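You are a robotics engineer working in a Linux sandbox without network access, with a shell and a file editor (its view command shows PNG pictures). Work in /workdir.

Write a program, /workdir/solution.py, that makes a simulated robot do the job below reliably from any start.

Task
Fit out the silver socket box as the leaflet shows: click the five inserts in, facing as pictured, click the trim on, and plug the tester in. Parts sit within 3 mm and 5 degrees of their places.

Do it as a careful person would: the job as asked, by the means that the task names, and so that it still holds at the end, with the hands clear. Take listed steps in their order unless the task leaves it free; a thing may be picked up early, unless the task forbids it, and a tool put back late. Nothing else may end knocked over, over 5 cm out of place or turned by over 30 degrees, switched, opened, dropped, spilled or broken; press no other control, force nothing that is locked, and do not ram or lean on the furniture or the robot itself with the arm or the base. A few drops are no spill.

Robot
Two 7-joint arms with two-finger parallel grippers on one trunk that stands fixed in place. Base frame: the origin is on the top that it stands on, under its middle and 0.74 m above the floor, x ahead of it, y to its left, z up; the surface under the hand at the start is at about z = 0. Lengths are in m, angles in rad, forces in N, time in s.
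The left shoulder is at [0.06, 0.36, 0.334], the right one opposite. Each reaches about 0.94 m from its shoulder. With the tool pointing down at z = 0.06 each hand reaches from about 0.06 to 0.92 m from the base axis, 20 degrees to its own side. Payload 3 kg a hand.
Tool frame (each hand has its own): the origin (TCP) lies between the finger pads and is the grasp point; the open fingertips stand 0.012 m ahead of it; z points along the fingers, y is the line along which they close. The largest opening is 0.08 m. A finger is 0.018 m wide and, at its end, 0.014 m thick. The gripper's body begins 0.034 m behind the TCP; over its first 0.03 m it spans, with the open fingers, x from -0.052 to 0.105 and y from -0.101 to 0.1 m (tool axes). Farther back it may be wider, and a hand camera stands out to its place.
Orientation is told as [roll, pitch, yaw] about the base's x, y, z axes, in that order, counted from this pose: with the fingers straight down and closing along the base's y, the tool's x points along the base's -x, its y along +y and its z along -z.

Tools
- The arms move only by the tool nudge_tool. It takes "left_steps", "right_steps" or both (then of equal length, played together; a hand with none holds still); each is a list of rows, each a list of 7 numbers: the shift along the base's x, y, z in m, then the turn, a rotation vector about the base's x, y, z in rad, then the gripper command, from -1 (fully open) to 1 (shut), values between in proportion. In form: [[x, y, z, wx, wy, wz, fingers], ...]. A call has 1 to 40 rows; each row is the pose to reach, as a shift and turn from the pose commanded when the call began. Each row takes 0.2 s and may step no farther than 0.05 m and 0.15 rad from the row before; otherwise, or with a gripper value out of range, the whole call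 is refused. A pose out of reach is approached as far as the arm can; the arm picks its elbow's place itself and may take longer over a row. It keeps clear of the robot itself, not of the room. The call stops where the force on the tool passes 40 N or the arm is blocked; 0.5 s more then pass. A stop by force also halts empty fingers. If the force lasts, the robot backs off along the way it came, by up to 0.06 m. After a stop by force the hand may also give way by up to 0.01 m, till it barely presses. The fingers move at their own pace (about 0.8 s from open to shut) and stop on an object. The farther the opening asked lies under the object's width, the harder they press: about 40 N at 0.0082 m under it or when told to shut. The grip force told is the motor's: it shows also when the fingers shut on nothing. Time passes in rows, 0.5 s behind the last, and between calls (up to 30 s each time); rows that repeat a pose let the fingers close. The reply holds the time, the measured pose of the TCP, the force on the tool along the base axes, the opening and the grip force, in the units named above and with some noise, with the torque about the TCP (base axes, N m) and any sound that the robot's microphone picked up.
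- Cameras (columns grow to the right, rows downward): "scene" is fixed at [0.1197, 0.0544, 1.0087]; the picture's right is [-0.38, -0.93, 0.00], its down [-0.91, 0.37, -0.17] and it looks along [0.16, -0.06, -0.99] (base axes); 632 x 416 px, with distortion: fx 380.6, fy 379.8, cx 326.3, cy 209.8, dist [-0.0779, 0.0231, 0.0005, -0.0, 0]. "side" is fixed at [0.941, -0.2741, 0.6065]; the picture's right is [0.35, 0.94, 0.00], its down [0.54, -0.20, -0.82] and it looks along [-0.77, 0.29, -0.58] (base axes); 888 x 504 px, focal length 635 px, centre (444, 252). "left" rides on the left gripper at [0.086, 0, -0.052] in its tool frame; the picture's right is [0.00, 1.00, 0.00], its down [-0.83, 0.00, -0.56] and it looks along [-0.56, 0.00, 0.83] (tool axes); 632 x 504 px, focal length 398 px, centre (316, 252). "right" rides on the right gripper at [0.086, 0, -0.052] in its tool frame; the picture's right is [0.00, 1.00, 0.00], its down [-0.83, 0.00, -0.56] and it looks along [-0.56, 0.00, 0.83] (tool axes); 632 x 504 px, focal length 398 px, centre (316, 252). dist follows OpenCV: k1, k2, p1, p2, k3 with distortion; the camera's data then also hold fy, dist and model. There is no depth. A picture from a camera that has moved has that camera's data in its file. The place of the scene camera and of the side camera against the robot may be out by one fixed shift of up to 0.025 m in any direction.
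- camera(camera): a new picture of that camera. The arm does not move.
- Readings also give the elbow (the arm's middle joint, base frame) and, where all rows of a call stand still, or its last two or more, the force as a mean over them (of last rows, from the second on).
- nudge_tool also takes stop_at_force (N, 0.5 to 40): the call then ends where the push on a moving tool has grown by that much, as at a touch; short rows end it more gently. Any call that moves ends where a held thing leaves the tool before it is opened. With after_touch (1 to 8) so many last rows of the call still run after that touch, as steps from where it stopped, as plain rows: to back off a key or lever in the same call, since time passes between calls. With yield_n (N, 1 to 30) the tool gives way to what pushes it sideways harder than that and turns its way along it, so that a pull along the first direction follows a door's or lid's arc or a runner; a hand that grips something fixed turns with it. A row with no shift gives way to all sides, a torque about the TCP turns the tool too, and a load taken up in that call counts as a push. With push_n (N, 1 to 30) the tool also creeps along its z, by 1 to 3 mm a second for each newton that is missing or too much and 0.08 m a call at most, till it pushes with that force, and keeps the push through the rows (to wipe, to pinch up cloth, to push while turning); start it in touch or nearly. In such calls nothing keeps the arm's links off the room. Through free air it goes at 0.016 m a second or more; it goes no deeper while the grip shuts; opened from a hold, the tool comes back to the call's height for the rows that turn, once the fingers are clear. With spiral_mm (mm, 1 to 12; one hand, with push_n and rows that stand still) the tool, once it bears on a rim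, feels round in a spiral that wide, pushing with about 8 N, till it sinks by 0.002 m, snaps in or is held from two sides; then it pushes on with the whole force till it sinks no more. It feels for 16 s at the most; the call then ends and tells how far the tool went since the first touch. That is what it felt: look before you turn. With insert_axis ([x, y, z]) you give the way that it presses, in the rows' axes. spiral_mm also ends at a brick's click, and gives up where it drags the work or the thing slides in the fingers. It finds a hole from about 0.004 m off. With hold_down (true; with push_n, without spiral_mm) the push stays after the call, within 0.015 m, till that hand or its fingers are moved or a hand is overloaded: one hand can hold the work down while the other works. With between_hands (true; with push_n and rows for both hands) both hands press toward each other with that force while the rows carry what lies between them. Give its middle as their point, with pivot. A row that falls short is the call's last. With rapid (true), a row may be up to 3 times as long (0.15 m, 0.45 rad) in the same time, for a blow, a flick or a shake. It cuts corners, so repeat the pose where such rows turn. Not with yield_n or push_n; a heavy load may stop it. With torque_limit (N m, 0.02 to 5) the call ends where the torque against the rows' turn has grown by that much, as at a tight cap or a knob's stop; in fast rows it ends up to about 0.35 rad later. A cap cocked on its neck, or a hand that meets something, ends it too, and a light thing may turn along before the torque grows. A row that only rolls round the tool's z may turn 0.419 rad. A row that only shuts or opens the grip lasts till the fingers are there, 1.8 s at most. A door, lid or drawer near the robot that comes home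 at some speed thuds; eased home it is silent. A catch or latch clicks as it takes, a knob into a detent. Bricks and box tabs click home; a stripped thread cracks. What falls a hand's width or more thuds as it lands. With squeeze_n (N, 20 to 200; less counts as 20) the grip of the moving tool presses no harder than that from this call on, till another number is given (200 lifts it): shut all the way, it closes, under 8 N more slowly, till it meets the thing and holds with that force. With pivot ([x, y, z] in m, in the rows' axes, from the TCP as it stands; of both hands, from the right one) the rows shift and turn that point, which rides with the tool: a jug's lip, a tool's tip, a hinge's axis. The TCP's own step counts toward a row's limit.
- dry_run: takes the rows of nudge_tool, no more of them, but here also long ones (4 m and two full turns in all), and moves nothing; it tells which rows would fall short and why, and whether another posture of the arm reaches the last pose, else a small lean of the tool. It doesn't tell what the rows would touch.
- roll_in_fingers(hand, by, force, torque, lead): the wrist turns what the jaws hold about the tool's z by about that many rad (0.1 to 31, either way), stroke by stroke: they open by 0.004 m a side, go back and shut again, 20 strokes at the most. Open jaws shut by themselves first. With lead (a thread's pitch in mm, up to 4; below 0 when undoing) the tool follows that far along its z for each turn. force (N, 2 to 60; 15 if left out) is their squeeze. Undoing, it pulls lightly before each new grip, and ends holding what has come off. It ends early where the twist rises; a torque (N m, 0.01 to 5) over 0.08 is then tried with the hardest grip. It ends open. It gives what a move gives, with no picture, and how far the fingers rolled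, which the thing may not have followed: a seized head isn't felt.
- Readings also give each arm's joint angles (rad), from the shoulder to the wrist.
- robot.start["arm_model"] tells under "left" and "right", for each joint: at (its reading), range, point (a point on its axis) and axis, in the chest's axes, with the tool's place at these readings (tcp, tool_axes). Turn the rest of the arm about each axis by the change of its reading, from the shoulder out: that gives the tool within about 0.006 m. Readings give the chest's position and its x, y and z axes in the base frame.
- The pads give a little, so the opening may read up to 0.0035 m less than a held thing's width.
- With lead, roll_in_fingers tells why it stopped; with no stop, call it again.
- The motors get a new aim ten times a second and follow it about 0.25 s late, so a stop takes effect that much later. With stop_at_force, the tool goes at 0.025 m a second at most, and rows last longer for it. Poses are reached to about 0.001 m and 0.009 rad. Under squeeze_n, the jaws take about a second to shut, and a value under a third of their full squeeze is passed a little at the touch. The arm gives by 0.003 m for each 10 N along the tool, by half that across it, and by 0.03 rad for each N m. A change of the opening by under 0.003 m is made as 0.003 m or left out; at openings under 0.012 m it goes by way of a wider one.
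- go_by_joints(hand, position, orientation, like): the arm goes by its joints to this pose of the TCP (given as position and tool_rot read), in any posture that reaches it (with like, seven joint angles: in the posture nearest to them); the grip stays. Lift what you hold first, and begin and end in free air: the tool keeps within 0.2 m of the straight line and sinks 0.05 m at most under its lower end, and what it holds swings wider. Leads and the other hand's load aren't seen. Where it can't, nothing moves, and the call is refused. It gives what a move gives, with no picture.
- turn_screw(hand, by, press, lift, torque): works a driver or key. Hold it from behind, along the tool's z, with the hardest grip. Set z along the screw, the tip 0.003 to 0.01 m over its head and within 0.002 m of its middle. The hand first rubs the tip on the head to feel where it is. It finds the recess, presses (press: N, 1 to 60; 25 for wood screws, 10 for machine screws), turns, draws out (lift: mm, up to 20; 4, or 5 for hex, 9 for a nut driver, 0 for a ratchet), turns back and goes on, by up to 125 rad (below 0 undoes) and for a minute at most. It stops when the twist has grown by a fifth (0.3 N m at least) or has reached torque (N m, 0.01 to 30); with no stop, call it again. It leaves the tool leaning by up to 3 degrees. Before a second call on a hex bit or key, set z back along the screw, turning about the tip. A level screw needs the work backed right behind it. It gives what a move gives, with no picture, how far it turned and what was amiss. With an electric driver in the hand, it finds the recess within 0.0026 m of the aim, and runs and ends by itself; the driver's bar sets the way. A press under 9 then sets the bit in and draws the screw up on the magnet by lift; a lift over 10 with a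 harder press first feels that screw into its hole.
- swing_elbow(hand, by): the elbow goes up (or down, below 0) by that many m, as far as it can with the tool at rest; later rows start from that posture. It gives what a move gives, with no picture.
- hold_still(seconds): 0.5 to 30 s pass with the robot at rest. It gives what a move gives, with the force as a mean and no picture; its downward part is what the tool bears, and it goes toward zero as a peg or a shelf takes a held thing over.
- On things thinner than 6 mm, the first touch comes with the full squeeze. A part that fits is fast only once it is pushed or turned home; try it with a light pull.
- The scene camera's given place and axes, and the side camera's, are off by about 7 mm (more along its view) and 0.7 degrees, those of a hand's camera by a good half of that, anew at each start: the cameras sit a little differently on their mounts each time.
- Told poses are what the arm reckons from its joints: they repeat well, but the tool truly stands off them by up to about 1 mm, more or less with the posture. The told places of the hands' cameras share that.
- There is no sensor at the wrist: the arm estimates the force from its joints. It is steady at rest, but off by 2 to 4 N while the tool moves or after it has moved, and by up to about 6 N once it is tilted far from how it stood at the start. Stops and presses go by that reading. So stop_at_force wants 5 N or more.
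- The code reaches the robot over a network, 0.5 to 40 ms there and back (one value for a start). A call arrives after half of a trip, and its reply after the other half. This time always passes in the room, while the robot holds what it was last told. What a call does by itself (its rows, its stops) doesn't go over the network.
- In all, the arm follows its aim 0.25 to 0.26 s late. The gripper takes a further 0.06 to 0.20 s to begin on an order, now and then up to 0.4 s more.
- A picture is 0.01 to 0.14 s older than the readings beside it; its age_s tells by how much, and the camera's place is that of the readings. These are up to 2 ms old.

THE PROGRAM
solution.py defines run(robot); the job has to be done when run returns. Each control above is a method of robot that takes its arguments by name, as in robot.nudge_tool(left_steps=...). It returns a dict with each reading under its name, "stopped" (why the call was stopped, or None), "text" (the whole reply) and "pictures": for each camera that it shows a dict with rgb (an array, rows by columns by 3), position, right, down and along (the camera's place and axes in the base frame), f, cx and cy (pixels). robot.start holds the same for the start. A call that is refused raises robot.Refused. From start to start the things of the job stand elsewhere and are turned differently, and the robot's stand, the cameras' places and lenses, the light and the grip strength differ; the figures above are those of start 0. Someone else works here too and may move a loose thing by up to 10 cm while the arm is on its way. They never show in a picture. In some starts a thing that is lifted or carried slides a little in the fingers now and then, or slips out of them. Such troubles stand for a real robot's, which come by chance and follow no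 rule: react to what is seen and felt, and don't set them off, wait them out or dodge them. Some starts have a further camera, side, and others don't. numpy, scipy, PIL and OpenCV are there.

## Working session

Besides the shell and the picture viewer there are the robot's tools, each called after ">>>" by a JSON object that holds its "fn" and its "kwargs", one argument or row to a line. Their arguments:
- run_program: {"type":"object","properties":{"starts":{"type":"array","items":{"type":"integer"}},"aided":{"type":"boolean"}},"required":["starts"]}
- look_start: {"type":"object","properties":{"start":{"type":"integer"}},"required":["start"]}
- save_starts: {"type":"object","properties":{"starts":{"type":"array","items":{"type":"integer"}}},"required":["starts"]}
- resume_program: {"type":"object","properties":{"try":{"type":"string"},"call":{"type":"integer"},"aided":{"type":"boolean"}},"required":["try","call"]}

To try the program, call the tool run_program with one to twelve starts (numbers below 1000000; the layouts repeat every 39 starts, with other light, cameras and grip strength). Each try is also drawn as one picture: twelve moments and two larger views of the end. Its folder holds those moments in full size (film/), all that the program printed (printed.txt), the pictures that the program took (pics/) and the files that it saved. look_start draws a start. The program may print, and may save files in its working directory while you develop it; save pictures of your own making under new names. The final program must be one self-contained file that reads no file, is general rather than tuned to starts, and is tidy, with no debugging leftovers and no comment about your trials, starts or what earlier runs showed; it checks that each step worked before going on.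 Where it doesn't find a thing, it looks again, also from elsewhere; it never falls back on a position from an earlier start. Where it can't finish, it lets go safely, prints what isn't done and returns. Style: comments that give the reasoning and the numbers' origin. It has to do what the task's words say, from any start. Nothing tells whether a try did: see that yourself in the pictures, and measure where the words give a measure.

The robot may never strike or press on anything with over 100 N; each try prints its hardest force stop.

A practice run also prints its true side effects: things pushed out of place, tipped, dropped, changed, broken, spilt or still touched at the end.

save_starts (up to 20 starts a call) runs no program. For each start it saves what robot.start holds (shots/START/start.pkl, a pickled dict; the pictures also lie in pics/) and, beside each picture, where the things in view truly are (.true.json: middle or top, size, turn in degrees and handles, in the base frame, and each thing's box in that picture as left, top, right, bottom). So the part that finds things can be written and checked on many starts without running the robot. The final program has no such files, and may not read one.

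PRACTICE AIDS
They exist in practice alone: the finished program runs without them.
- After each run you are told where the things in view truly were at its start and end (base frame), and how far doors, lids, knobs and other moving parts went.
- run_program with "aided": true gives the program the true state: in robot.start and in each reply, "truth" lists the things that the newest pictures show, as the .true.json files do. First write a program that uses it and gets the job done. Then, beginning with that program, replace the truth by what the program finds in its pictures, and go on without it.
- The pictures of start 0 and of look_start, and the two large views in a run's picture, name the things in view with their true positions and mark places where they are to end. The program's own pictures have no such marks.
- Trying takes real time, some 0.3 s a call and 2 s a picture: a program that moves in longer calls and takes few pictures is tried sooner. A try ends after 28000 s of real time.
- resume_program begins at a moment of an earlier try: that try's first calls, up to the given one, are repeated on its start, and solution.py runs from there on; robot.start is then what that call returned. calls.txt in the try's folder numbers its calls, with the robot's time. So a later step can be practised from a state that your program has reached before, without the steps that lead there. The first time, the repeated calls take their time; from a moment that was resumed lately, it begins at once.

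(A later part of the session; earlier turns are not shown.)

```bash
cd /workdir/dev/parts; cat c_vision*
```

```text
# ------------------------------------------------------------------------------------- sight

Fit = namedtuple("Fit", "score pose")
NOTHING = Fit(0.0, None)
# How far a fit may leave its first guess: shifts, then turns.
LEVEL = np.array([0.02, 0.02, 0.4 * MM, 0.2 * DEG, 0.2 * DEG, 0.5])
RESTING = np.array([0.02, 0.02, 0.05 * MM, 0.05 * DEG, 0.05 * DEG, 0.5])
LOOSE = np.array([0.02, 0.02, 0.01, 0.2, 0.2, 0.5])
FIXED = np.array([MM, MM, 0.5 * MM, 0.002, 0.002, 0.004])
GUIDED = np.array([0.2 * MM, 0.2 * MM, 5 * MM, 0.0002, 0.0002, 0.002])
SLIDING = np.array([5 * MM, MM, 5 * MM, 0.001, 0.0005, 0.001])    # these two along the tool's axes
SWINGING = np.array([5 * MM, MM, 5 * MM, 0.001, 0.2, 0.001])


def ramp(value, zero, one):
    return np.clip((value - zero) / (one - zero), 0, 1)


def best_of(fits):
    return max(fits, key=lambda fit: fit.score, default=NOTHING)


def told_pose(picture):
    axes = np.array([picture["right"], picture["down"], picture["along"]]).T
    return pose_at(picture["position"], turn(turn_vector(axes)))


class Camera:
    """A hand camera: its told pose on the tool, its error on its mount, its colour for the bench."""

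    def __init__(self, on_tool):
        self.on_tool, self.mount, self.grey = on_tool, np.eye(4), None


class View:
    """One picture of a hand camera, with its colours given as shares of the bench's."""

    def __init__(self, picture, camera, gap):
        rgb = picture["rgb"].astype(np.float32)
        if camera.grey is None:
            camera.grey = np.median(rgb.reshape(-1, 3), axis=0)
        self.camera, self.rgb, self.f = camera, rgb / camera.grey, picture["f"]
        # The told centre counts from the corner of the first pixel, an array from its middle.
        self.centre = np.array([picture["cx"], picture["cy"]]) - 0.5
        self.size = np.array(rgb.shape[1::-1])
        self.told = told_pose(picture)
        self.tool = self.told @ inverse(camera.on_tool)
        self.fingers = [(self.tool @ pose_at(sign * gap / 2 * Y, np.diag([sign, sign, 1])),
                         np.multiply(low, MM), np.multiply(high, MM)) for sign in (1, -1)
                        for low, high in (((-10.5, -1, -8), (10.5, 16, 13.5)),
                                          ((-12, 5, -45), (12, 27, -6)))]
        self.likeness = self._likeness(cv2.GaussianBlur(self.rgb, (0, 0), 1))

    @staticmethod
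    def _likeness(rgb):
        """For each colour, how well each pixel agrees with it (0 to 1)."""
        hue, saturation, value = cv2.split(cv2.cvtColor(rgb, cv2.COLOR_RGB2HSV))
        maps = {name: ramp(np.abs((hue - middle + 180) % 360 - 180), 1.5 * width, width)
                * ramp(saturation, full - 0.18, full) * ramp(saturation * value, 0.06, 0.14)
                for name, (middle, width, full) in HUES.items()}
        maps["wood"] *= ramp(saturation, 0.68, 0.55)
        maps["light"] = ramp(value, 0.9, 1.25) * ramp(saturation, 0.4, 0.25)
        maps["dark"] = ramp(value, 0.85, 0.6) * ramp(saturation * value, 0.3, 0.18)
        maps["any"] = np.zeros_like(value)
        return np.array([maps[name] for name in COLOURS], np.float32)

    @property
    def pose(self):
        return self.told @ self.camera.mount

    @property
    def eye(self):
        return self.pose[:3, 3]

    def project(self, points):
        local = (points - self.eye) @ self.pose[:3, :3]
        return self.centre + self.f * local[..., :2] / np.maximum(local[..., 2:], MM)

    def shows(self, points, cuboids=()):
        pixels = self.project(points)
        inside = ((pixels > 4) & (pixels < self.size - 5)).all(-1)
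        return inside & ~Solids([*self.fingers, *cuboids]).hide(points, self.eye)

    @staticmethod
    def sample(image, pixels):
        flat = np.clip(pixels, -9, 9999).astype(np.float32).reshape(len(pixels), -1, 2)
        values = cv2.remap(image, flat, None, cv2.INTER_LINEAR, borderMode=cv2.BORDER_REPLICATE)
        return values.reshape(pixels.shape[:-1] + image.shape[2:])


def edges_of(shape, pose, eye):
    """The edge samples that face the eye, in the base frame; "other" points across the edge."""
    own_eye = transform(inverse(pose), eye[None])[0]
    edges = shape.edges.copy()
    sight = unit(own_eye - edges["point"])
    first, second = (edges["face"] * sight).sum(1), (edges["other"] * sight).sum(1)
    outline = edges["kind"] == OUTLINE
    across = unit(np.cross(edges["along"], sight))
    outward = edges["other"] + outline[:, None] * edges["face"]
    edges["other"] = across * np.sign((across * outward).sum(1, keepdims=True))
    edges["point"] += edges["radius"][:, None] * edges["other"]
    edges = edges[np.where(outline, first * second < 0, first > 0.15)]
    edges = edges[~Solids(shape.placed(np.eye(4), -1.3 * MM)).hide(edges["point"], own_eye)]
    edges["point"] = transform(pose, edges["point"])
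    for key in ("along", "other"):
        edges[key] = edges[key] @ pose[:3, :3].T
    return edges


def patches_of(shape, pose, eye):
    """The colour samples that face the eye, and the share of area that each stands for."""
    own_eye = transform(inverse(pose), eye[None])[0]
    weight = (shape.patches["face"] * unit(own_eye - shape.patches["point"])).sum(1)
    keep = weight > 0.15
    keep[keep] = ~Solids(shape.placed(np.eye(4), -0.3 * MM)).hide(shape.patches["point"][keep],
                                                                  own_eye)
    patches = shape.patches[keep]
    patches["point"] = transform(pose, patches["point"])
    return patches, weight[keep]


Match = namedtuple("Match", "edges gradient miss trust")


def match(view, shape, pose, others, reach):
    """Look across each expected edge, up to reach pixels, for the edge in the picture.

    Gives for each sample the pixels that it moves per metre, how many pixels away the picture's
    edge lies, and how clear that is (0 to 1)."""
    edges = edges_of(shape, pose, view.eye)
    edges = edges[view.shows(edges["point"], others)]
    if not len(edges):
        return Match(edges, np.zeros((0, 3)), np.zeros(0), np.zeros(0))
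    pixels = view.project(edges["point"])
    flow = (view.project(edges["point"][:, None] + 1e-5 * np.eye(3)) - pixels[:, None]) / 1e-5
    along = unit((edges["along"][..., None] * flow).sum(1))
    across = along[:, ::-1] * [1, -1]
    across *= np.sign(((edges["other"][..., None] * flow).sum(1) * across).sum(1, keepdims=True))
    steps = np.arange(-np.ceil(reach) - 3, np.ceil(reach) + 3.1, 0.5)
    strips = (pixels[:, None, None] + steps[:, None, None] * across[:, None, None]
              + np.arange(-1.5, 2)[:, None] * along[:, None, None])
    profile = cv2.GaussianBlur(view.sample(view.rgb, strips).mean(2), (11, 1), 1.4)
    slopes = np.gradient(profile, 0.5, axis=1)
    drop = -(slopes * MIXES[edges["colour"]][:, None]).sum(2)
    response = np.where((edges["kind"] == STROKE)[:, None], np.gradient(drop, 0.5, axis=1),
                        np.where((edges["colour"] == ANY)[:, None],
                                 np.sqrt((slopes ** 2).mean(2)), drop))
    before, here, after = response[:, 4:-6], response[:, 5:-5], response[:, 6:-4]
    steps = steps[5:-5]
    peaks = np.where((here >= before) & (here > after), np.maximum(here, 0), 0)
    pick = np.arange(len(edges)), (peaks * np.exp(-1.5 * (steps / reach) ** 2)).argmax(1)
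    bend = np.minimum(before[pick] - 2 * here[pick] + after[pick], -1e-9)
    miss = steps[pick[1]] + np.clip(0.25 * (before[pick] - after[pick]) / bend, -0.5, 0.5)
    # The cameras' grain makes slopes of up to about 0.01 a pixel.
    return Match(edges, (flow * across[:, None]).sum(2), miss, ramp(peaks[pick], 0.01, 0.035))


def equations(found, centre, reach):
    """Weighted rows that tie a small shift, and turn about the centre, to the edges' misses."""
    weight = np.sqrt(found.trust) / (1 + (found.miss / (0.5 * reach)) ** 2)
    rows = np.c_[found.gradient, np.cross(found.edges["point"] - centre, found.gradient)]
    return rows * weight[:, None], found.miss * weight


def reaches(view, pose, doubt):
    """Ever shorter search widths, in pixels, for a pose that may be out by doubt."""
    first = doubt * view.f / np.linalg.norm(pose[:3, 3] - view.eye)
    return np.r_[np.geomspace(max(first, 3), 2, 5), 2]


def refine(views, shape, guess, others=(), slack=LEVEL, axes=np.eye(3), doubt=3 * MM):
    """Gauss-Newton fit of the pose to the edges; slack is given along the axes."""
    pose, prior = guess, np.kron(np.eye(2), axes.T) / slack[:, None]
    for widths in zip(*[reaches(view, guess, doubt) for view in views]):
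        parts = [equations(match(view, shape, pose, others, reach), pose[:3, 3], reach)
                 for view, reach in zip(views, widths)]
        rows, wanted = map(np.concatenate, zip((prior, prior @ offset(pose, guess)), *parts))
        pose = stepped(pose, np.linalg.solve(rows.T @ rows, rows.T @ wanted))
    return Fit(agreement(views, shape, pose, others), pose)


def colour_agreement(views, shape, pose, others):
    """How well the colours agree (0 to 1), and the largest share of the thing that a view shows."""
    total = count = share = 0.0
    for view in views:
        patches, weight = patches_of(shape, pose, view.eye)
        shown = weight * view.shows(patches["point"], others)
        columns, rows = np.clip(view.project(patches["point"]).round(), 0, view.size - 1).T
        total += shown @ view.likeness[patches["colour"], rows.astype(int), columns.astype(int)]
        count += shown.sum()
        share = max(share, shown.sum() / max(weight.sum(), 1e-9))
    return total / max(count, 1e-9), share


def agreement(views, shape, pose, others=(), error=0.6 * MM):
    """How well outline, details and colours agree with the pictures (0 to 1)."""
    hits, detail = [], []
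    for view in views:
        # Shape and pose are allowed the error, and the picture's edges about a pixel.
        tolerance = np.hypot(0.9, error * view.f / np.linalg.norm(pose[:3, 3] - view.eye))
        found = match(view, shape, pose, others, 2 * tolerance)
        hits.append(found.trust * np.exp(-0.5 * (found.miss / tolerance) ** 2))
        detail.append(found.edges["detail"])
    hits, detail = np.concatenate(hits), np.concatenate(detail)
    colours, share = colour_agreement(views, shape, pose, others)
    weight = 1.0 + detail
    return hits @ weight / (weight.sum() + 2) * np.sqrt(colours) * ramp(share, 0.1, 0.4)


def turns_with(ups, step, span=360):
    """Axes for a thing that has one of the ups on top, for every heading."""
    tips = [Rotation.align_vectors([Z], [up])[0].as_matrix() for up in ups]
    return [turn(yaw * DEG * Z) @ tip for tip in tips for yaw in np.arange(0, span, step)]


def search(view, shape, turns, place, radius, cell, others=(), floor=0.0):
    """Slide the shape, in each of the turns, over a plan view about the place; best first."""
    poses = [shape.resting(place, axes, floor) for axes in turns]
    level = transform(poses[0], shape.corners())[:, 2].max()
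    if view.eye[2] < level + 0.04:
        return []       # from so low there is no plan view
    slide = int(radius / cell)
    spread = int((np.linalg.norm(shape.corners(), axis=1).max() + 0.035) / cell)
    span = np.arange(-slide - spread, slide + spread + 1) * cell
    points = grid(place[0] + span, place[1] + span, [level])
    pixels = view.project(points).reshape(len(span), len(span), 2)
    shown = view.shows(points, others).reshape(len(span), len(span))
    plan = view.sample(cv2.GaussianBlur(view.rgb, (0, 0), 0.8), pixels)
    # Sixteen maps a colour for its edges by direction, and one for the colour itself. What is
    # hidden speaks neither for nor against a pose.
    maps = np.zeros((len(COLOURS), 17) + shown.shape, np.float32)
    for colour in {*shape.edges["colour"], *shape.patches["colour"]}:
        slopes = np.array(np.gradient(plan @ MIXES[colour]))
        steepness = np.hypot(*slopes) + 1e-6
        for k in range(16):
            drop = -(np.cos(k * np.pi / 8) * slopes[0] + np.sin(k * np.pi / 8) * slopes[1])
            drop = np.abs(drop) if colour == ANY else drop
            maps[colour, k] = cv2.blur(ramp(drop, 0.02, 0.07) * (drop / steepness) ** 4, (2, 2))
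        maps[colour, 16] = view.sample(view.likeness[colour], pixels)
    maps[..., ~shown] = 0.3
    windows = np.lib.stride_tricks.sliding_window_view(maps, (2 * slide + 1,) * 2, axis=(2, 3))
    eye = view.eye

    def on_plan(points):
        return eye[:2] + (points - eye)[:, :2] * (level - eye[2]) / (points - eye)[:, 2:]

    def cells(points):
        found = np.round((on_plan(points) - place[:2]) / cell).astype(int)
        return tuple(np.clip(found + spread, 0, 2 * spread).T)

    fits = []
    for pose in poses:
        edges, (patches, weight) = edges_of(shape, pose, eye), patches_of(shape, pose, eye)
        if not len(edges) or not len(patches):
            continue
        at = on_plan(edges["point"])
        across = (on_plan(edges["point"] + 1e-4 * edges["along"]) - at)[:, ::-1] * [1, -1]
        outward = on_plan(edges["point"] + 1e-4 * edges["other"]) - at
        across *= np.sign((across * outward).sum(1, keepdims=True))
        way = np.round(np.arctan2(across[:, 1], across[:, 0]) * 8 / np.pi).astype(int) % 16
        total = windows[(edges["colour"], way, *cells(edges["point"]))].mean(0)
        total = total + np.tensordot((weight / weight.sum()).astype(np.float32),
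                                     windows[(patches["colour"], 16, *cells(patches["point"]))], 1)
        best = np.array(np.unravel_index(total.argmax(), total.shape))
        fits.append(Fit(total.max() / 2, shifted(pose, np.r_[(best - slide) * cell, 0])))
    return sorted(fits, key=lambda fit: -fit.score)


def distinct(fits, count):
    kept = []
    for fit in fits:
        if not any(near(fit.pose, other.pose, 0.01, 22 * DEG) for other in kept):
            kept.append(fit)
            if len(kept) == count:
                break
    return kept


def spots(view, colour, others, least, level):
    """Places on the bench where a part-sized area has more of the colour than its surroundings."""
    xs, ys = np.arange(-0.08, 0.75, 4 * MM), np.arange(-0.72, 0.72, 4 * MM)
    points = grid(xs, ys, [level]).reshape(len(xs), len(ys), 3)
    pixels = view.project(points)
    plan = view.sample(view.likeness[COLOURS.index(colour)], pixels)
    if colour == "light":
        # Under a lamp the bench is as light as a white part is elsewhere, but over a wider area.
        light = view.sample(cv2.blur(view.rgb, (3, 3)), pixels).min(2) + 0.01
        bench = np.maximum(cv2.morphologyEx(light, cv2.MORPH_OPEN, np.ones((19, 19))), 0.6)
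        plan = ramp(light / bench, 1.15, 1.6)
    plan[plan > 0] *= view.shows(points[plan > 0], others)
    plan = cv2.blur(plan, (9, 9)) - 0.6 * cv2.blur(plan, (25, 25))
    places = []
    while plan.max() > least and len(places) < 3:
        i, j = np.unravel_index(plan.argmax(), plan.shape)
        places.append(points[i, j])
        plan[max(i - 10, 0):i + 11, max(j - 10, 0):j + 11] = 0
    return places


def best_twin(views, shape, fit, others, slack):
    """Try the poses that look nearly the same: quarter turns or, for the trim, a bar's width along."""
    upright = np.eye(3)[np.abs(fit.pose[2, :3]).argmax()]
    axis = upright if shape is SHAPES["tester"] else Z
    changes = ([pose_at(x * MM * X) for x in (-6, 6)] if shape is SHAPES["trim"]
               else [pose_at(axes=turn(k * DEG * axis)) for k in (90, 180, 270)])
    fits = [fit] + [refine(views, shape, fit.pose @ change, others, slack) for change in changes]
    # Pins that would stick in another thing are hidden by it, so no picture speaks against them.
    buried = [np.mean(Solids(others).distance(transform(pose, shape.corners())) < -4 * MM)
              for _, pose in fits]
    return fits[np.argmax([score for score, _ in fits] + 0.02 * np.eye(len(fits))[0] - buried)]


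def find_resting(view, shape, place, others, ups, floor=0.0):
    fits = search(view, shape, turns_with(ups, 10), place, 0.03, 1.5 * MM, others, floor)
    fit = best_of(refine([view], shape, f.pose, others) for f in distinct(fits, 3))
    return best_twin([view], shape, fit, others, LEVEL) if fit.score > 0.3 else fit


def find_tumbled(view, shape, place, others, floor=0.0):
    """For a thing that leans on something: any of 60 evenly spread own directions may be up."""
    heights, angles = np.linspace(-1, 1, 60), np.arange(60) * np.pi * (3 - np.sqrt(5))
    ups = np.c_[np.sqrt(1 - heights ** 2)[:, None] * np.c_[np.cos(angles), np.sin(angles)], heights]
    turns = turns_with([*shape.ups, *ups], 15)
    fits = search(view, shape, turns, place, 0.027, 1.8 * MM, others, floor)
    fits = [refine([view], shape, f.pose, others, LOOSE, doubt=5 * MM) for f in distinct(fits, 16)]
    if not fits:
        return NOTHING
    fit = refine([view], shape, best_of(fits).pose, others, LOOSE)
    return best_twin([view], shape, fit, others, LOOSE)


def find_long(views, shape, turns, others=(), floor=0.0):
    """Search the whole work area for the box or the trim."""
    return best_of(best_twin([view], shape, refine([view], shape, fit.pose, others, doubt=6 * MM),
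                             others, LEVEL) for view in views
                   for fit in search(view, shape, turns, (0.33, 0), 0.33, 3 * MM, others, floor)[:3])


def find_leaflet(views):
    """The pose of the middle of the leaflet's foot, by where its print shows as dark blots."""
    blots = []
    for view in views:
        grey = np.log(view.rgb.mean(2) + 0.05)
        paper = cv2.morphologyEx(cv2.blur(grey, (3, 3)), cv2.MORPH_CLOSE, np.ones((35, 35)))
        ink = ramp(paper - grey, 0.25, 0.6).astype(np.float32)
        blots.append(cv2.GaussianBlur(ink, (0, 0), 5) - cv2.GaussianBlur(ink, (0, 0), 16))

    def best(trials):
        points = INK @ (turn(trials[:, 2:] * Z) @ FACING).swapaxes(1, 2)
        points = (points + trials[:, None] * [1, 1, 0]).swapaxes(0, 1)
        total = count = 0
        for view, blot in zip(views, blots):
            shown = np.array([view.shows(row) for row in points])
            total = total + (view.sample(blot, view.project(points)) * shown).sum(0)
            count = count + shown.sum(0)
        score = total / (count + 10)
        return score.max(), trials[score.argmax()]

    _, trial = best(grid(np.arange(0.38, 0.68, 0.01), np.arange(-0.4, 0.44, 0.01),
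                         np.arange(-20, 21, 4) * DEG))
    for step in (3 * MM, MM):
        score, trial = best(trial + grid(*[np.arange(-4, 5)] * 3) * [step, step, 4 * step])
    return Fit(score, pose_at([*trial[:2], 0], turn(trial[2] * Z) @ FACING))


def find_about(view, shape, guess, others=(), slack=LEVEL):
    """Fit a thing whose turn is known, and its place to within 2 cm."""
    floor = transform(guess, shape.corners())[:, 2].min()
    fits = search(view, shape, [guess[:3, :3]], guess[:3, 3], 0.02, 1.5 * MM, others, floor)
    return refine([view], shape, fits[0].pose if fits else guess, others, slack)


def refit(view, shape, pose, others):
    """Fit a thing anew where it was; it is taken to lie level unless it clearly leans."""
    fit = best_twin([view], shape, refine([view], shape, pose, others, LOOSE), others, LOOSE)
    up = fit.pose[:3, :3] @ np.round(fit.pose[2, :3])
    if abs(up[2] - 1) > 1 - np.cos(3 * DEG):
        return fit
    level = pose_at(fit.pose[:3, 3], turn(np.cross(up, Z)) @ fit.pose[:3, :3])
    flat = refine([view], shape, level, others, np.r_[LOOSE[:3], LEVEL[3:]])
    # Distance shows worst. If a known floor is near, the thing is slid onto it along the sight.
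    sight = flat.pose[:3, 3] - view.eye
    for floor in (0, REST_TOP) if shape is SHAPES["trim"] else (0,):
        height = transform(flat.pose, shape.corners())[:, 2].min() - floor
        if (-5 * MM if floor else -0.02) < height < 5 * MM and unit(sight)[2] < -0.3:
            flat = refine([view], shape, shifted(flat.pose, -sight * height / sight[2]), others, RESTING)
            if height < 0:
                return flat
    return flat if flat.score > fit.score - 0.06 else fit


def find_seated(view, shape, guess, others):
    """Fit a part in a seat, which only lets it stand proud, unless it clearly lies otherwise.

    Joints and mirrorings about a seated part blur its edges, hence the larger error allowed."""
    guided, free = (Fit(agreement([view], shape, pose, others, 1.2 * MM), pose) for _, pose in (
        refine([view], shape, guess, others, GUIDED), refit(view, shape, guess, others)))
    turned = not near(guided.pose, free.pose, 1, 45 * DEG)
    return free if free.score > guided.score + (0.03 if turned else 0.1) else guided


def find_held(view, shape, hold, may_swing):
    """Fit a part between the pads, where it can slide along them and swing about their axis.

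    One picture shows a swing poorly, so the part is taken to sit as it did unless a slide fits
    better, and to have swung only if that fits better still."""
    def rated(pose):
        return Fit(agreement([view], shape, pose, error=0.25 * MM), pose)

    def fit_from(pose, slack, doubt):
        return rated(refine([view], shape, pose, (), slack, view.tool[:3, :3], doubt).pose)

    def best(swings, slack):
        slides = 5 * MM * np.arange(-1, 2)
        trials = grid(slides, slides + 3 * MM, swings) if kept.score < 0.6 else ()
        guesses = [view.tool @ pose_at((x, 0, z), turn(swing * Y)) @ inverse(hold)
                   for x, z, swing in [(0, 0, 0), *trials]]
        fit = best_of([fit_from(kept.pose, slack, MM)]
                      + [fit_from(guess, slack, 3 * MM) for guess in guesses])
        return best_of([fit, fit_from(fit.pose, slack, MM)])

    kept = rated(view.tool @ inverse(hold))
    fits = [kept, best([0], SLIDING),
            best((-0.3, -0.1, 0.1, 0.3), SWINGING) if may_swing else NOTHING]
    return fits[np.argmax([fit.score for fit in fits] - np.array([0, 0.02, 0.07]))]


def find(name, view, others, thorough):
    """Search a picture for a loose thing lying as usual or, if thorough, in any way."""
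    shape, solids, fits = SHAPES[name], Solids(others), []
    if name == "trim":
        for floor in (0, 0.025, 0.04, 0.055) if thorough else (REST_TOP,):
            fit = find_long([view], shape, turns_with([Z], 2, 180), others, floor)
            fits += [refit(view, shape, fit.pose, others)] if fit.score else []
    elif not thorough or name == "stand":
        fits = [find_resting(view, shape, place, others, shape.ups[:1])
                for place in spots(view, shape.colour, others, 0.35, 0.03)]
    else:
        for (colour, least), floor in itertools.product(
                {"dark": 0.35, shape.colour: 0.08}.items(), (0, BOX_TOP)):
            fits += [find_tumbled(view, shape, place, others, floor)
                     for place in spots(view, colour, others, least, floor + 0.03)
                     if not floor or solids.distance(place) < 0.045]
    return best_of(fit for fit in fits if fit.score and solids.distance(
        transform(fit.pose, shape.patches["point"])).mean() > 2 * MM)


def confirm(views, shape, pose, others):
    """Fit a doubtful find to close views from two sides; it scores as in the worse of them."""
    floor = max(transform(pose, shape.corners())[:, 2].min(), 0)
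    guesses = [pose] + [refit(view, shape, pose, others).pose for view in views]
    if len(shape.ups) > 1:
        guesses += [find_tumbled(view, shape, pose[:3, 3], others, floor).pose for view in views]
    fit = best_of(refine(views, shape, guess, others, LOOSE) for guess in guesses
                  if views and guess is not None)
    scores = [agreement([view], shape, fit.pose, others) for view in views
              if colour_agreement([view], shape, fit.pose, others)[1] > 0.4]
    return Fit(min(scores, default=0), fit.pose)


def calibrate(views, box):
    """Fit the box's pose and the camera's error on its mount to views from several sides.

    The mount's error turns with the hand while the box stays, which tells the two apart."""
    camera, shape, guess = views[0].camera, SHAPES["box"], box
    # A hand camera is out by about 4 mm and 0.4 degrees; the box is screwed flat to the bench.
    prior = np.diag(1 / np.r_[0.02, 0.02, 0.02 * MM, 0.02 * DEG, 0.02 * DEG, 0.1,
                              [4 * MM] * 3, [0.4 * DEG] * 3])
    seen = [find_about(view, shape, box, slack=LOOSE).pose for view in views]
    for reach in (3, 4, 3, 2, 2):
        parts = [(prior, prior @ np.r_[offset(box, guess), offset(camera.mount, np.eye(4))])]
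        for view, pose in zip(views, seen):
            found = match(view, shape, pose, (), reach)
            rows, wanted = equations(found, pose[:3, 3], reach)
            own = equations(found, view.eye, reach)[0] @ np.kron(np.eye(2), view.told[:3, :3])
            parts.append((np.c_[rows, -own], wanted + rows @ offset(box, pose)))
        rows, wanted = map(np.concatenate, zip(*parts))
        step = np.linalg.solve(rows.T @ rows, rows.T @ wanted)
        box, camera.mount = stepped(box, step[:6]), stepped(camera.mount, step[6:])
        seen = [box] * len(views)
    return Fit(agreement(views, shape, box), box)
```

```bash
cd /workdir/dev/parts; cat d_arm* f_body*; cat ../debug.py
```

```text
# -------------------------------------------------------------------------------------- arms

def balls(points, radius):
    points = np.reshape(points, (-1, 3))
    return np.c_[points, np.full(len(points), radius)]


# The gripper's body (0.2 m across, from 0.034 m behind the TCP) and its camera, as spheres.
PALM = np.vstack([
    balls(grid([-8, 8], np.linspace(-90, 90, 11), [-48]), 15),
    balls(grid([0], np.linspace(-76, 76, 7), [-70, -92]), 30),
    balls(grid([50, 74, 96], [-12, 12], [-52, -78]), 19)]) * MM


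def finger_balls(gap):
    """Fingers are 18 mm wide, end 12 mm past the TCP 14 mm thick, and flare toward the palm."""
    one = np.vstack([balls(grid([-5.5, 0, 5.5], [3.5, 10.5], [8.5, 2, -4.5]), 4),
                     balls(grid([-5, 5], [13], [-13]), 6.5),
                     balls(grid([-5, 5], [19], [-23, -31]), 7)]) * MM
    one[:, 1] += gap / 2
    return np.vstack([one, one * [1, -1, 1, 1]])


def hand_balls(gap):
    return np.vstack([PALM, finger_balls(gap)])


def clearance(solids, poses, spheres):
    """Least distance to the solids of spheres that ride on each of the poses."""
    return (solids.distance(transform(poses, spheres[:, :3])) - spheres[:, 3]).min(-1)


class Arm:
    """Kinematics and bulk of one arm. Methods take stacks of postures (n x 7)."""

    def __init__(self, model, chest):
        self.zero = np.array(model["at"])
        self.low, self.high = np.array(model["range"]).T
        self.points = transform(chest, np.array(model["point"]))
        self.axes = unit(np.array(model["axis"]) @ chest[:3, :3].T)
        self.tool = chest @ pose_at(model["tcp"],
                                    turn(turn_vector(np.array(model["tool_axes"]).T)))
        self.twists = np.zeros((7, 4, 4))
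        self.twists[:, :3, :3] = np.cross(np.eye(3), self.axes[:, None])
        self.twists[:, :3, 3] = np.cross(self.points, self.axes)
        self.shoulder = shoulder = self.points[1]
        upper, elbow, wrist, flange = self.points[[2, 3, 4, 6]]
        # The links of this kind of arm are tubes of about 0.06 m radius; the forearm runs out
        # into a thinner bar 0.08 m to one side of the wrist, mirrored between the two arms.
        forearm = self.axes[4] * np.sign(self.axes[4] @ (wrist - elbow))
        back, aside = -self.tool[:3, 2], -np.sign(shoulder[1]) * self.axes[5]
        parts = [
            (0, 0.065, [shoulder + s * self.axes[1] for s in (-0.065, 0, 0.065)]),
            (0, 0.065, [shoulder - 0.07 * Z]),
            (0, 0.048, [shoulder - s * Z for s in (0.13, 0.17, 0.21, 0.25)]),
            (1, 0.065, [shoulder + s * (upper - shoulder) for s in (0.3, 0.5, 0.7, 0.9)]),
            (2, 0.062, [elbow + s * self.axes[3] for s in (-0.055, 0, 0.055)]),
            (4, 0.06, [wrist - s * forearm for s in (0.32, 0.26, 0.2)]),
            (4, 0.036, [wrist - s * forearm + 0.075 * aside for s in (0.16, 0.11, 0.06)]),
            (4, 0.05, [wrist + s * aside for s in (0, 0.04, 0.08)]),
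            (5, 0.048, [flange + s * back for s in (0.03, 0.07, 0.11, 0.15)])]
        self.link = np.array([link for link, _, points in parts for _ in points])
        self.spheres = np.vstack([balls(points, radius) for _, radius, points in parts])

    def frames(self, q):
        angle = (q - self.zero)[..., None, None]
        frames = (np.eye(4) + np.sin(angle) * self.twists
                  + (1 - np.cos(angle)) * (self.twists @ self.twists))
        for j in range(1, 7):
            frames[..., j, :, :] = frames[..., j - 1, :, :] @ frames[..., j, :, :]
        return frames

    def pose(self, q):
        return self.frames(q)[..., 6, :, :] @ self.tool

    def centres(self, q):
        frames = self.frames(q)[..., self.link, :, :]
        return transform(frames, self.spheres[:, None, :3])[..., 0, :]

    def room(self, q):
        """The angle left to the nearest joint stop."""
        return np.minimum(q - self.low, self.high - q).min(-1)

    def _linearise(self, q, goals):
        frames = self.frames(q)
        tool = frames[:, 6] @ self.tool
        axes = (frames[..., :3, :3] @ self.axes[..., None])[..., 0]
        levers = tool[:, None, :3, 3] - transform(frames, self.points[:, None])[..., 0, :]
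        columns = np.concatenate([np.cross(axes, levers), axes], -1)
        jacobian = columns.swapaxes(1, 2)
        error = np.c_[goals[:, :3, 3] - tool[:, :3, 3],
                      turn_vector(goals[:, :3, :3] @ tool[:, :3, :3].swapaxes(1, 2))]
        return jacobian, columns @ np.linalg.inv(jacobian @ columns + 1e-4 * np.eye(6)), error

    def solve(self, seeds, goals):
        """Postures for the goals, eased off the joint stops, and which of them get there."""
        q = seeds.copy()
        for round_ in range(36):
            jacobian, solver, error = self._linearise(q, goals)
            ease = (np.clip(q, self.low + 0.3, self.high - 0.3) - q)[..., None] * (round_ < 30)
            step = (ease + solver @ (error[..., None] - jacobian @ ease))[..., 0]
            step /= np.maximum(1, np.abs(step).max(1, keepdims=True) / 0.4)
            q = np.clip(q + step, self.low, self.high)
        return q, np.abs(error).max(1) < MM

    def follow(self, q, paths, strict):
        """Postures along tool paths (n x k poses), and which paths can be followed.

        Like nudge_tool, it moves the joints by as little as it can. Near a singular posture they
        race all the same, which a strict test allows less than a lenient one."""
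        q, postures, good = np.broadcast_to(q, (len(paths), 7)), [], np.ones(len(paths), bool)
        for goals in paths.swapaxes(0, 1):
            before = q
            for _ in range(2):
                _, solver, error = self._linearise(q, goals)
                q = q + np.clip((solver @ error[..., None])[..., 0], -0.5, 0.5)
            good &= (np.abs(error).max(1) < 0.03) & (self.room(q) > 0)
            good &= np.abs(q - before).max(1) < (0.45 if strict else 0.75)
            postures.append(q)
        return np.stack(postures, 1), good


def looking(target, distance, yaw=0.0, slant=0.0):
    """The tool pose whose camera looks at the target, slant away from straight down."""
    axes = turn(yaw * Z) @ turn((np.arccos(CAMERA_ALONG[2]) - slant) * Y) @ DOWN
    return pose_at(target - axes @ (CAMERA_AT + distance * CAMERA_ALONG), axes)


# ------------------------------------------------------------------------------------ motion

OPEN = 0.08
UP = np.r_[Z, 0, 0, 0]      # as a row's shift and turn


class Trouble(Exception):
    """A step did not come off."""


class Body:
    """The robot's controls in terms of tool poses, and its newest readings."""

    def __init__(self, robot):
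        self.robot, self.reading = robot, robot.start
        self.cameras = {
            hand: Camera(inverse(self.tool(hand)) @ told_pose(robot.start["pictures"][hand]))
            for hand in HANDS}
        self.asked_gap = {hand: OPEN for hand in HANDS}
        self.clicks = 0

    def tool(self, hand):
        axes = Rotation.from_euler("xyz", self.reading[hand + "_tool_rot"]).as_matrix()
        return pose_at(self.reading[hand + "_position"], axes @ DOWN)

    def joints(self, hand):
        return np.array(self.reading[hand + "_joint angles"])

    def gap(self, hand):
        return self.reading[hand + "_finger_gap"]

    def force(self, hand):
        return np.array(self.reading[hand + "_wrist_force"])

    def picture(self, hand):
        picture = self.robot.camera(camera=hand)["pictures"][hand]
        return View(picture, self.cameras[hand], self.gap(hand))

    def _note(self, reply):
        self.reading = reply
        self.clicks += any(sound in str(reply.get("heard")) for sound in ("snap", "click"))
        return not reply["stopped"]

    def rows(self, hand, steps, **options):
        """Play shifts and turns from the commanded pose; whether they ran to their end."""
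        fingers = float(np.clip(1 - 2 * self.asked_gap[hand] / OPEN, -1, 1))
        rows = [[*map(float, step), fingers] for step in steps]
        return self._note(self.robot.nudge_tool(**{hand + "_steps": rows}, **options))

    def move(self, hand, poses, pace=0.03, **options):
        """Go through the poses by at most pace a row; whether the last one was reached."""
        way = [self.tool(hand)]
        for pose in poses:
            step = offset(way[-1], pose)
            count = max(np.linalg.norm(step[:3]) / pace, np.linalg.norm(step[3:]) / 0.11)
            way += list(line(way[-1], step, int(count) + 1))
        while len(way) > 1:
            # A call takes 40 rows, and its turn has to stay under a half turn to be unambiguous.
            steps = list(itertools.takewhile(lambda step: np.linalg.norm(step[3:]) < 2.9,
                                             (offset(self.tool(hand), pose) for pose in way[1:41])))
            way = way[len(steps):]
            if not (self.rows(hand, steps, **options) and near(self.tool(hand), way[0], 4 * MM, 2 * DEG)):
                return False
        return True

    def settle(self, hand, pose, points):
        """Correct the tool until points that ride on it are over their places for the pose.

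        A move ends up to 1 mm and 0.009 rad off. The joints stick and then jump, so each
        correction takes only half of what is left."""
        for _ in range(6):
            miss = transform(pose, points) - transform(self.tool(hand), points)
            if self.reading["stopped"] or np.abs(miss[:, :2]).max() < 0.35 * MM:
                break
            self.rows(hand, [offset(self.tool(hand), pose) * [0.5, 0.5, 0, 0.5, 0.5, 0.5]])

    def lower(self, hand, height, force, pace=1.2 * MM):
        """Go straight down until the height or the force is reached."""
        tool = self.tool(hand)
        return self.move(hand, [shifted(tool, (height - tool[2, 3]) * Z)], pace, stop_at_force=force)

    def withdraw(self, hand, distance):
        """Draw the tool back along its fingers; a jolt just before may stop the first tries."""
        pose = backed(self.tool(hand), distance)
        return any(self.move(hand, [pose], 0.01, stop_at_force=15) for _ in range(4))

    def set_gap(self, hand, gap):
        if abs(gap - self.asked_gap[hand]) > MM:
            self.asked_gap[hand] = gap
            # The fingers may start up to 0.6 s late: the repeated rows wait for them.
            self.rows(hand, np.zeros((3, 6)))

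    def go(self, hand, tool, posture):
        try:
            return self._note(self.robot.go_by_joints(
                hand=hand, position=tool[:3, 3].tolist(), like=posture.tolist(),
                orientation=Rotation.from_matrix(tool[:3, :3] @ DOWN).as_euler("xyz").tolist()))
        except self.robot.Refused:
            return False




# ---- DEBUG ONLY
import time as _time, traceback as _tb, pickle as _pk
np.set_printoptions(precision=1,suppress=True,linewidth=220)
_LOG=open('log.txt','w');_S={'n':0,'truth':{}}
def _log(*a): print(*a,file=_LOG,flush=True)
def _p(T): return None if T is None else np.r_[T[:3,3]*1000,Rotation.from_matrix(T[:3,:3]).as_euler('xyz')/DEG]
def _o(a,b): return offset(a,b)*np.repeat([1000,1/DEG],3)
class _Spy:
    def __init__(s,r): s.r=r;s.start=r.start;s.Refused=r.Refused
    def __getattr__(s,k):
        def f(**kw):
            try: r=getattr(s.r,k)(**kw)
            except s.r.Refused as e: _log('   REFUSED',k,e,kw.get('like'),_S['f'].body.joints(kw.get('hand','left')).tolist());raise
            _S['n']+=1
            h=kw.get('hand') or kw.get('camera') or ('left' if 'left_steps' in kw else 'right')
            if k in('camera','dry_run'): _log('  #%d'%_S['n'],k,h)
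            else: _log('  #%d t%.0f'%(_S['n'],r['t']),k[:5],h[0],np.array(r[h+'_position'])*1000,np.array(r[h+'_tool_rot'])/DEG,'F',np.array(r[h+'_wrist_force']),'gap %.1f'%(r[h+'_finger_gap']*1000),r['stopped'] or '',('HEARD '+r['heard']) if 'heard' in r else '', ('dq %.2f'%np.abs(np.array(kw['like'])-r[h+'_joint angles']).max()) if 'like' in kw else '')
            for t in r.get('truth',[]):
                old=_S['truth'].get(t['name']);new=(*t['centre'],t['yaw'],t['tilt'])
                if old!=new: _log('       true',t['name'],new)
                _S['truth'][t['name']]=new
            return r
        return f
def _wrap(owner,name,show):
    old=getattr(owner,name) if owner else globals()[name]
    def f(*a,**k):
        t=_time.process_time();r=old(*a,**k);_log(name,show(r,*a),'(%.1fs)'%(_time.process_time()-t));return r
    setattr(owner,name,f) if owner else globals().__setitem__(name,f)
_nm=lambda sh:[k for k,v in [*SHAPES.items(),*HELD.items()] if v is sh][0]
_wrap(None,'find',lambda r,n,v,o,th,*a:f'{n} {th} {r.score:.2f} {_p(r.pose)}')
_wrap(None,'refit',lambda r,v,sh,p,o:f'{_nm(sh)} {r.score:.2f} {_p(r.pose)} d{_o(p,r.pose)}')
_wrap(None,'find_seated',lambda r,v,sh,p,o:f'{_nm(sh)} {r.score:.2f} {_p(r.pose)} d{_o(p,r.pose)}')
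_wrap(None,'find_held',lambda r,v,sh,h,m:f'{_nm(sh)} {r.score:.2f} d{_o(inverse(h),inverse(v.tool)@r.pose)}')
_wrap(None,'confirm',lambda r,v,sh,p,o:f'{_nm(sh)} {len(v)} {r.score:.2f} {_p(r.pose)}')
_wrap(None,'find_leaflet',lambda r,v:f'{r.score:.2f} {_p(r.pose)}')
_wrap(None,'calibrate',lambda r,v,b:f'{len(v)} {r.score:.2f} {_p(r.pose)} mount {_p(v[0].camera.mount)}')
_wrap(Planner,'next_move',lambda r,s,n,*a:f'{n} '+('NONE' if r is None else f'{r.hand} take {_p(s.bench.poses[getattr(r,"name",n)]@r.grip.hold)} goal {_p(r.goal.pose)} slack {r.goal.slack} open {r.grip.opening:.3f}'))
_wrap(Fitter,'box_in',lambda r,s,v,g,n,*a:f'{_o(s.bench.seat(n),r@inverse(s.bench.poses["box"])@s.bench.seat(n))}')
_pic=Body.picture
def _picture(s,h):
    v=_pic(s,h);_S.setdefault('views',[]).append((_S['n'],h,v.tool,s.gap(h),v.camera.mount,v.camera.grey,dict(_S['f'].bench.poses),_S['f'].bench.leaflet,_S['f'].bench.rest,list(_S['f'].fitted),{k:s.joints(k) for k in HANDS}));return v
Body.picture=_picture
_init=Fitter.__init__
def _i(s,r): _init(s,r);_S['f']=s
Fitter.__init__=_i
_ti=Trouble.__init__
def _t(s,*a): _ti(s,*a);_log('TROUBLE',*a)
Trouble.__init__=_t
_fit=Fitter.fit
def _f(s,n): _log('=====',n);return _fit(s,n)
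Fitter.fit=_f
_run=run
def run(robot):
    try: _run(_Spy(robot))
    except Exception: _log(_tb.format_exc());raise
    finally: _pk.dump(_S.get('views'),open('views.pkl','wb'))
```

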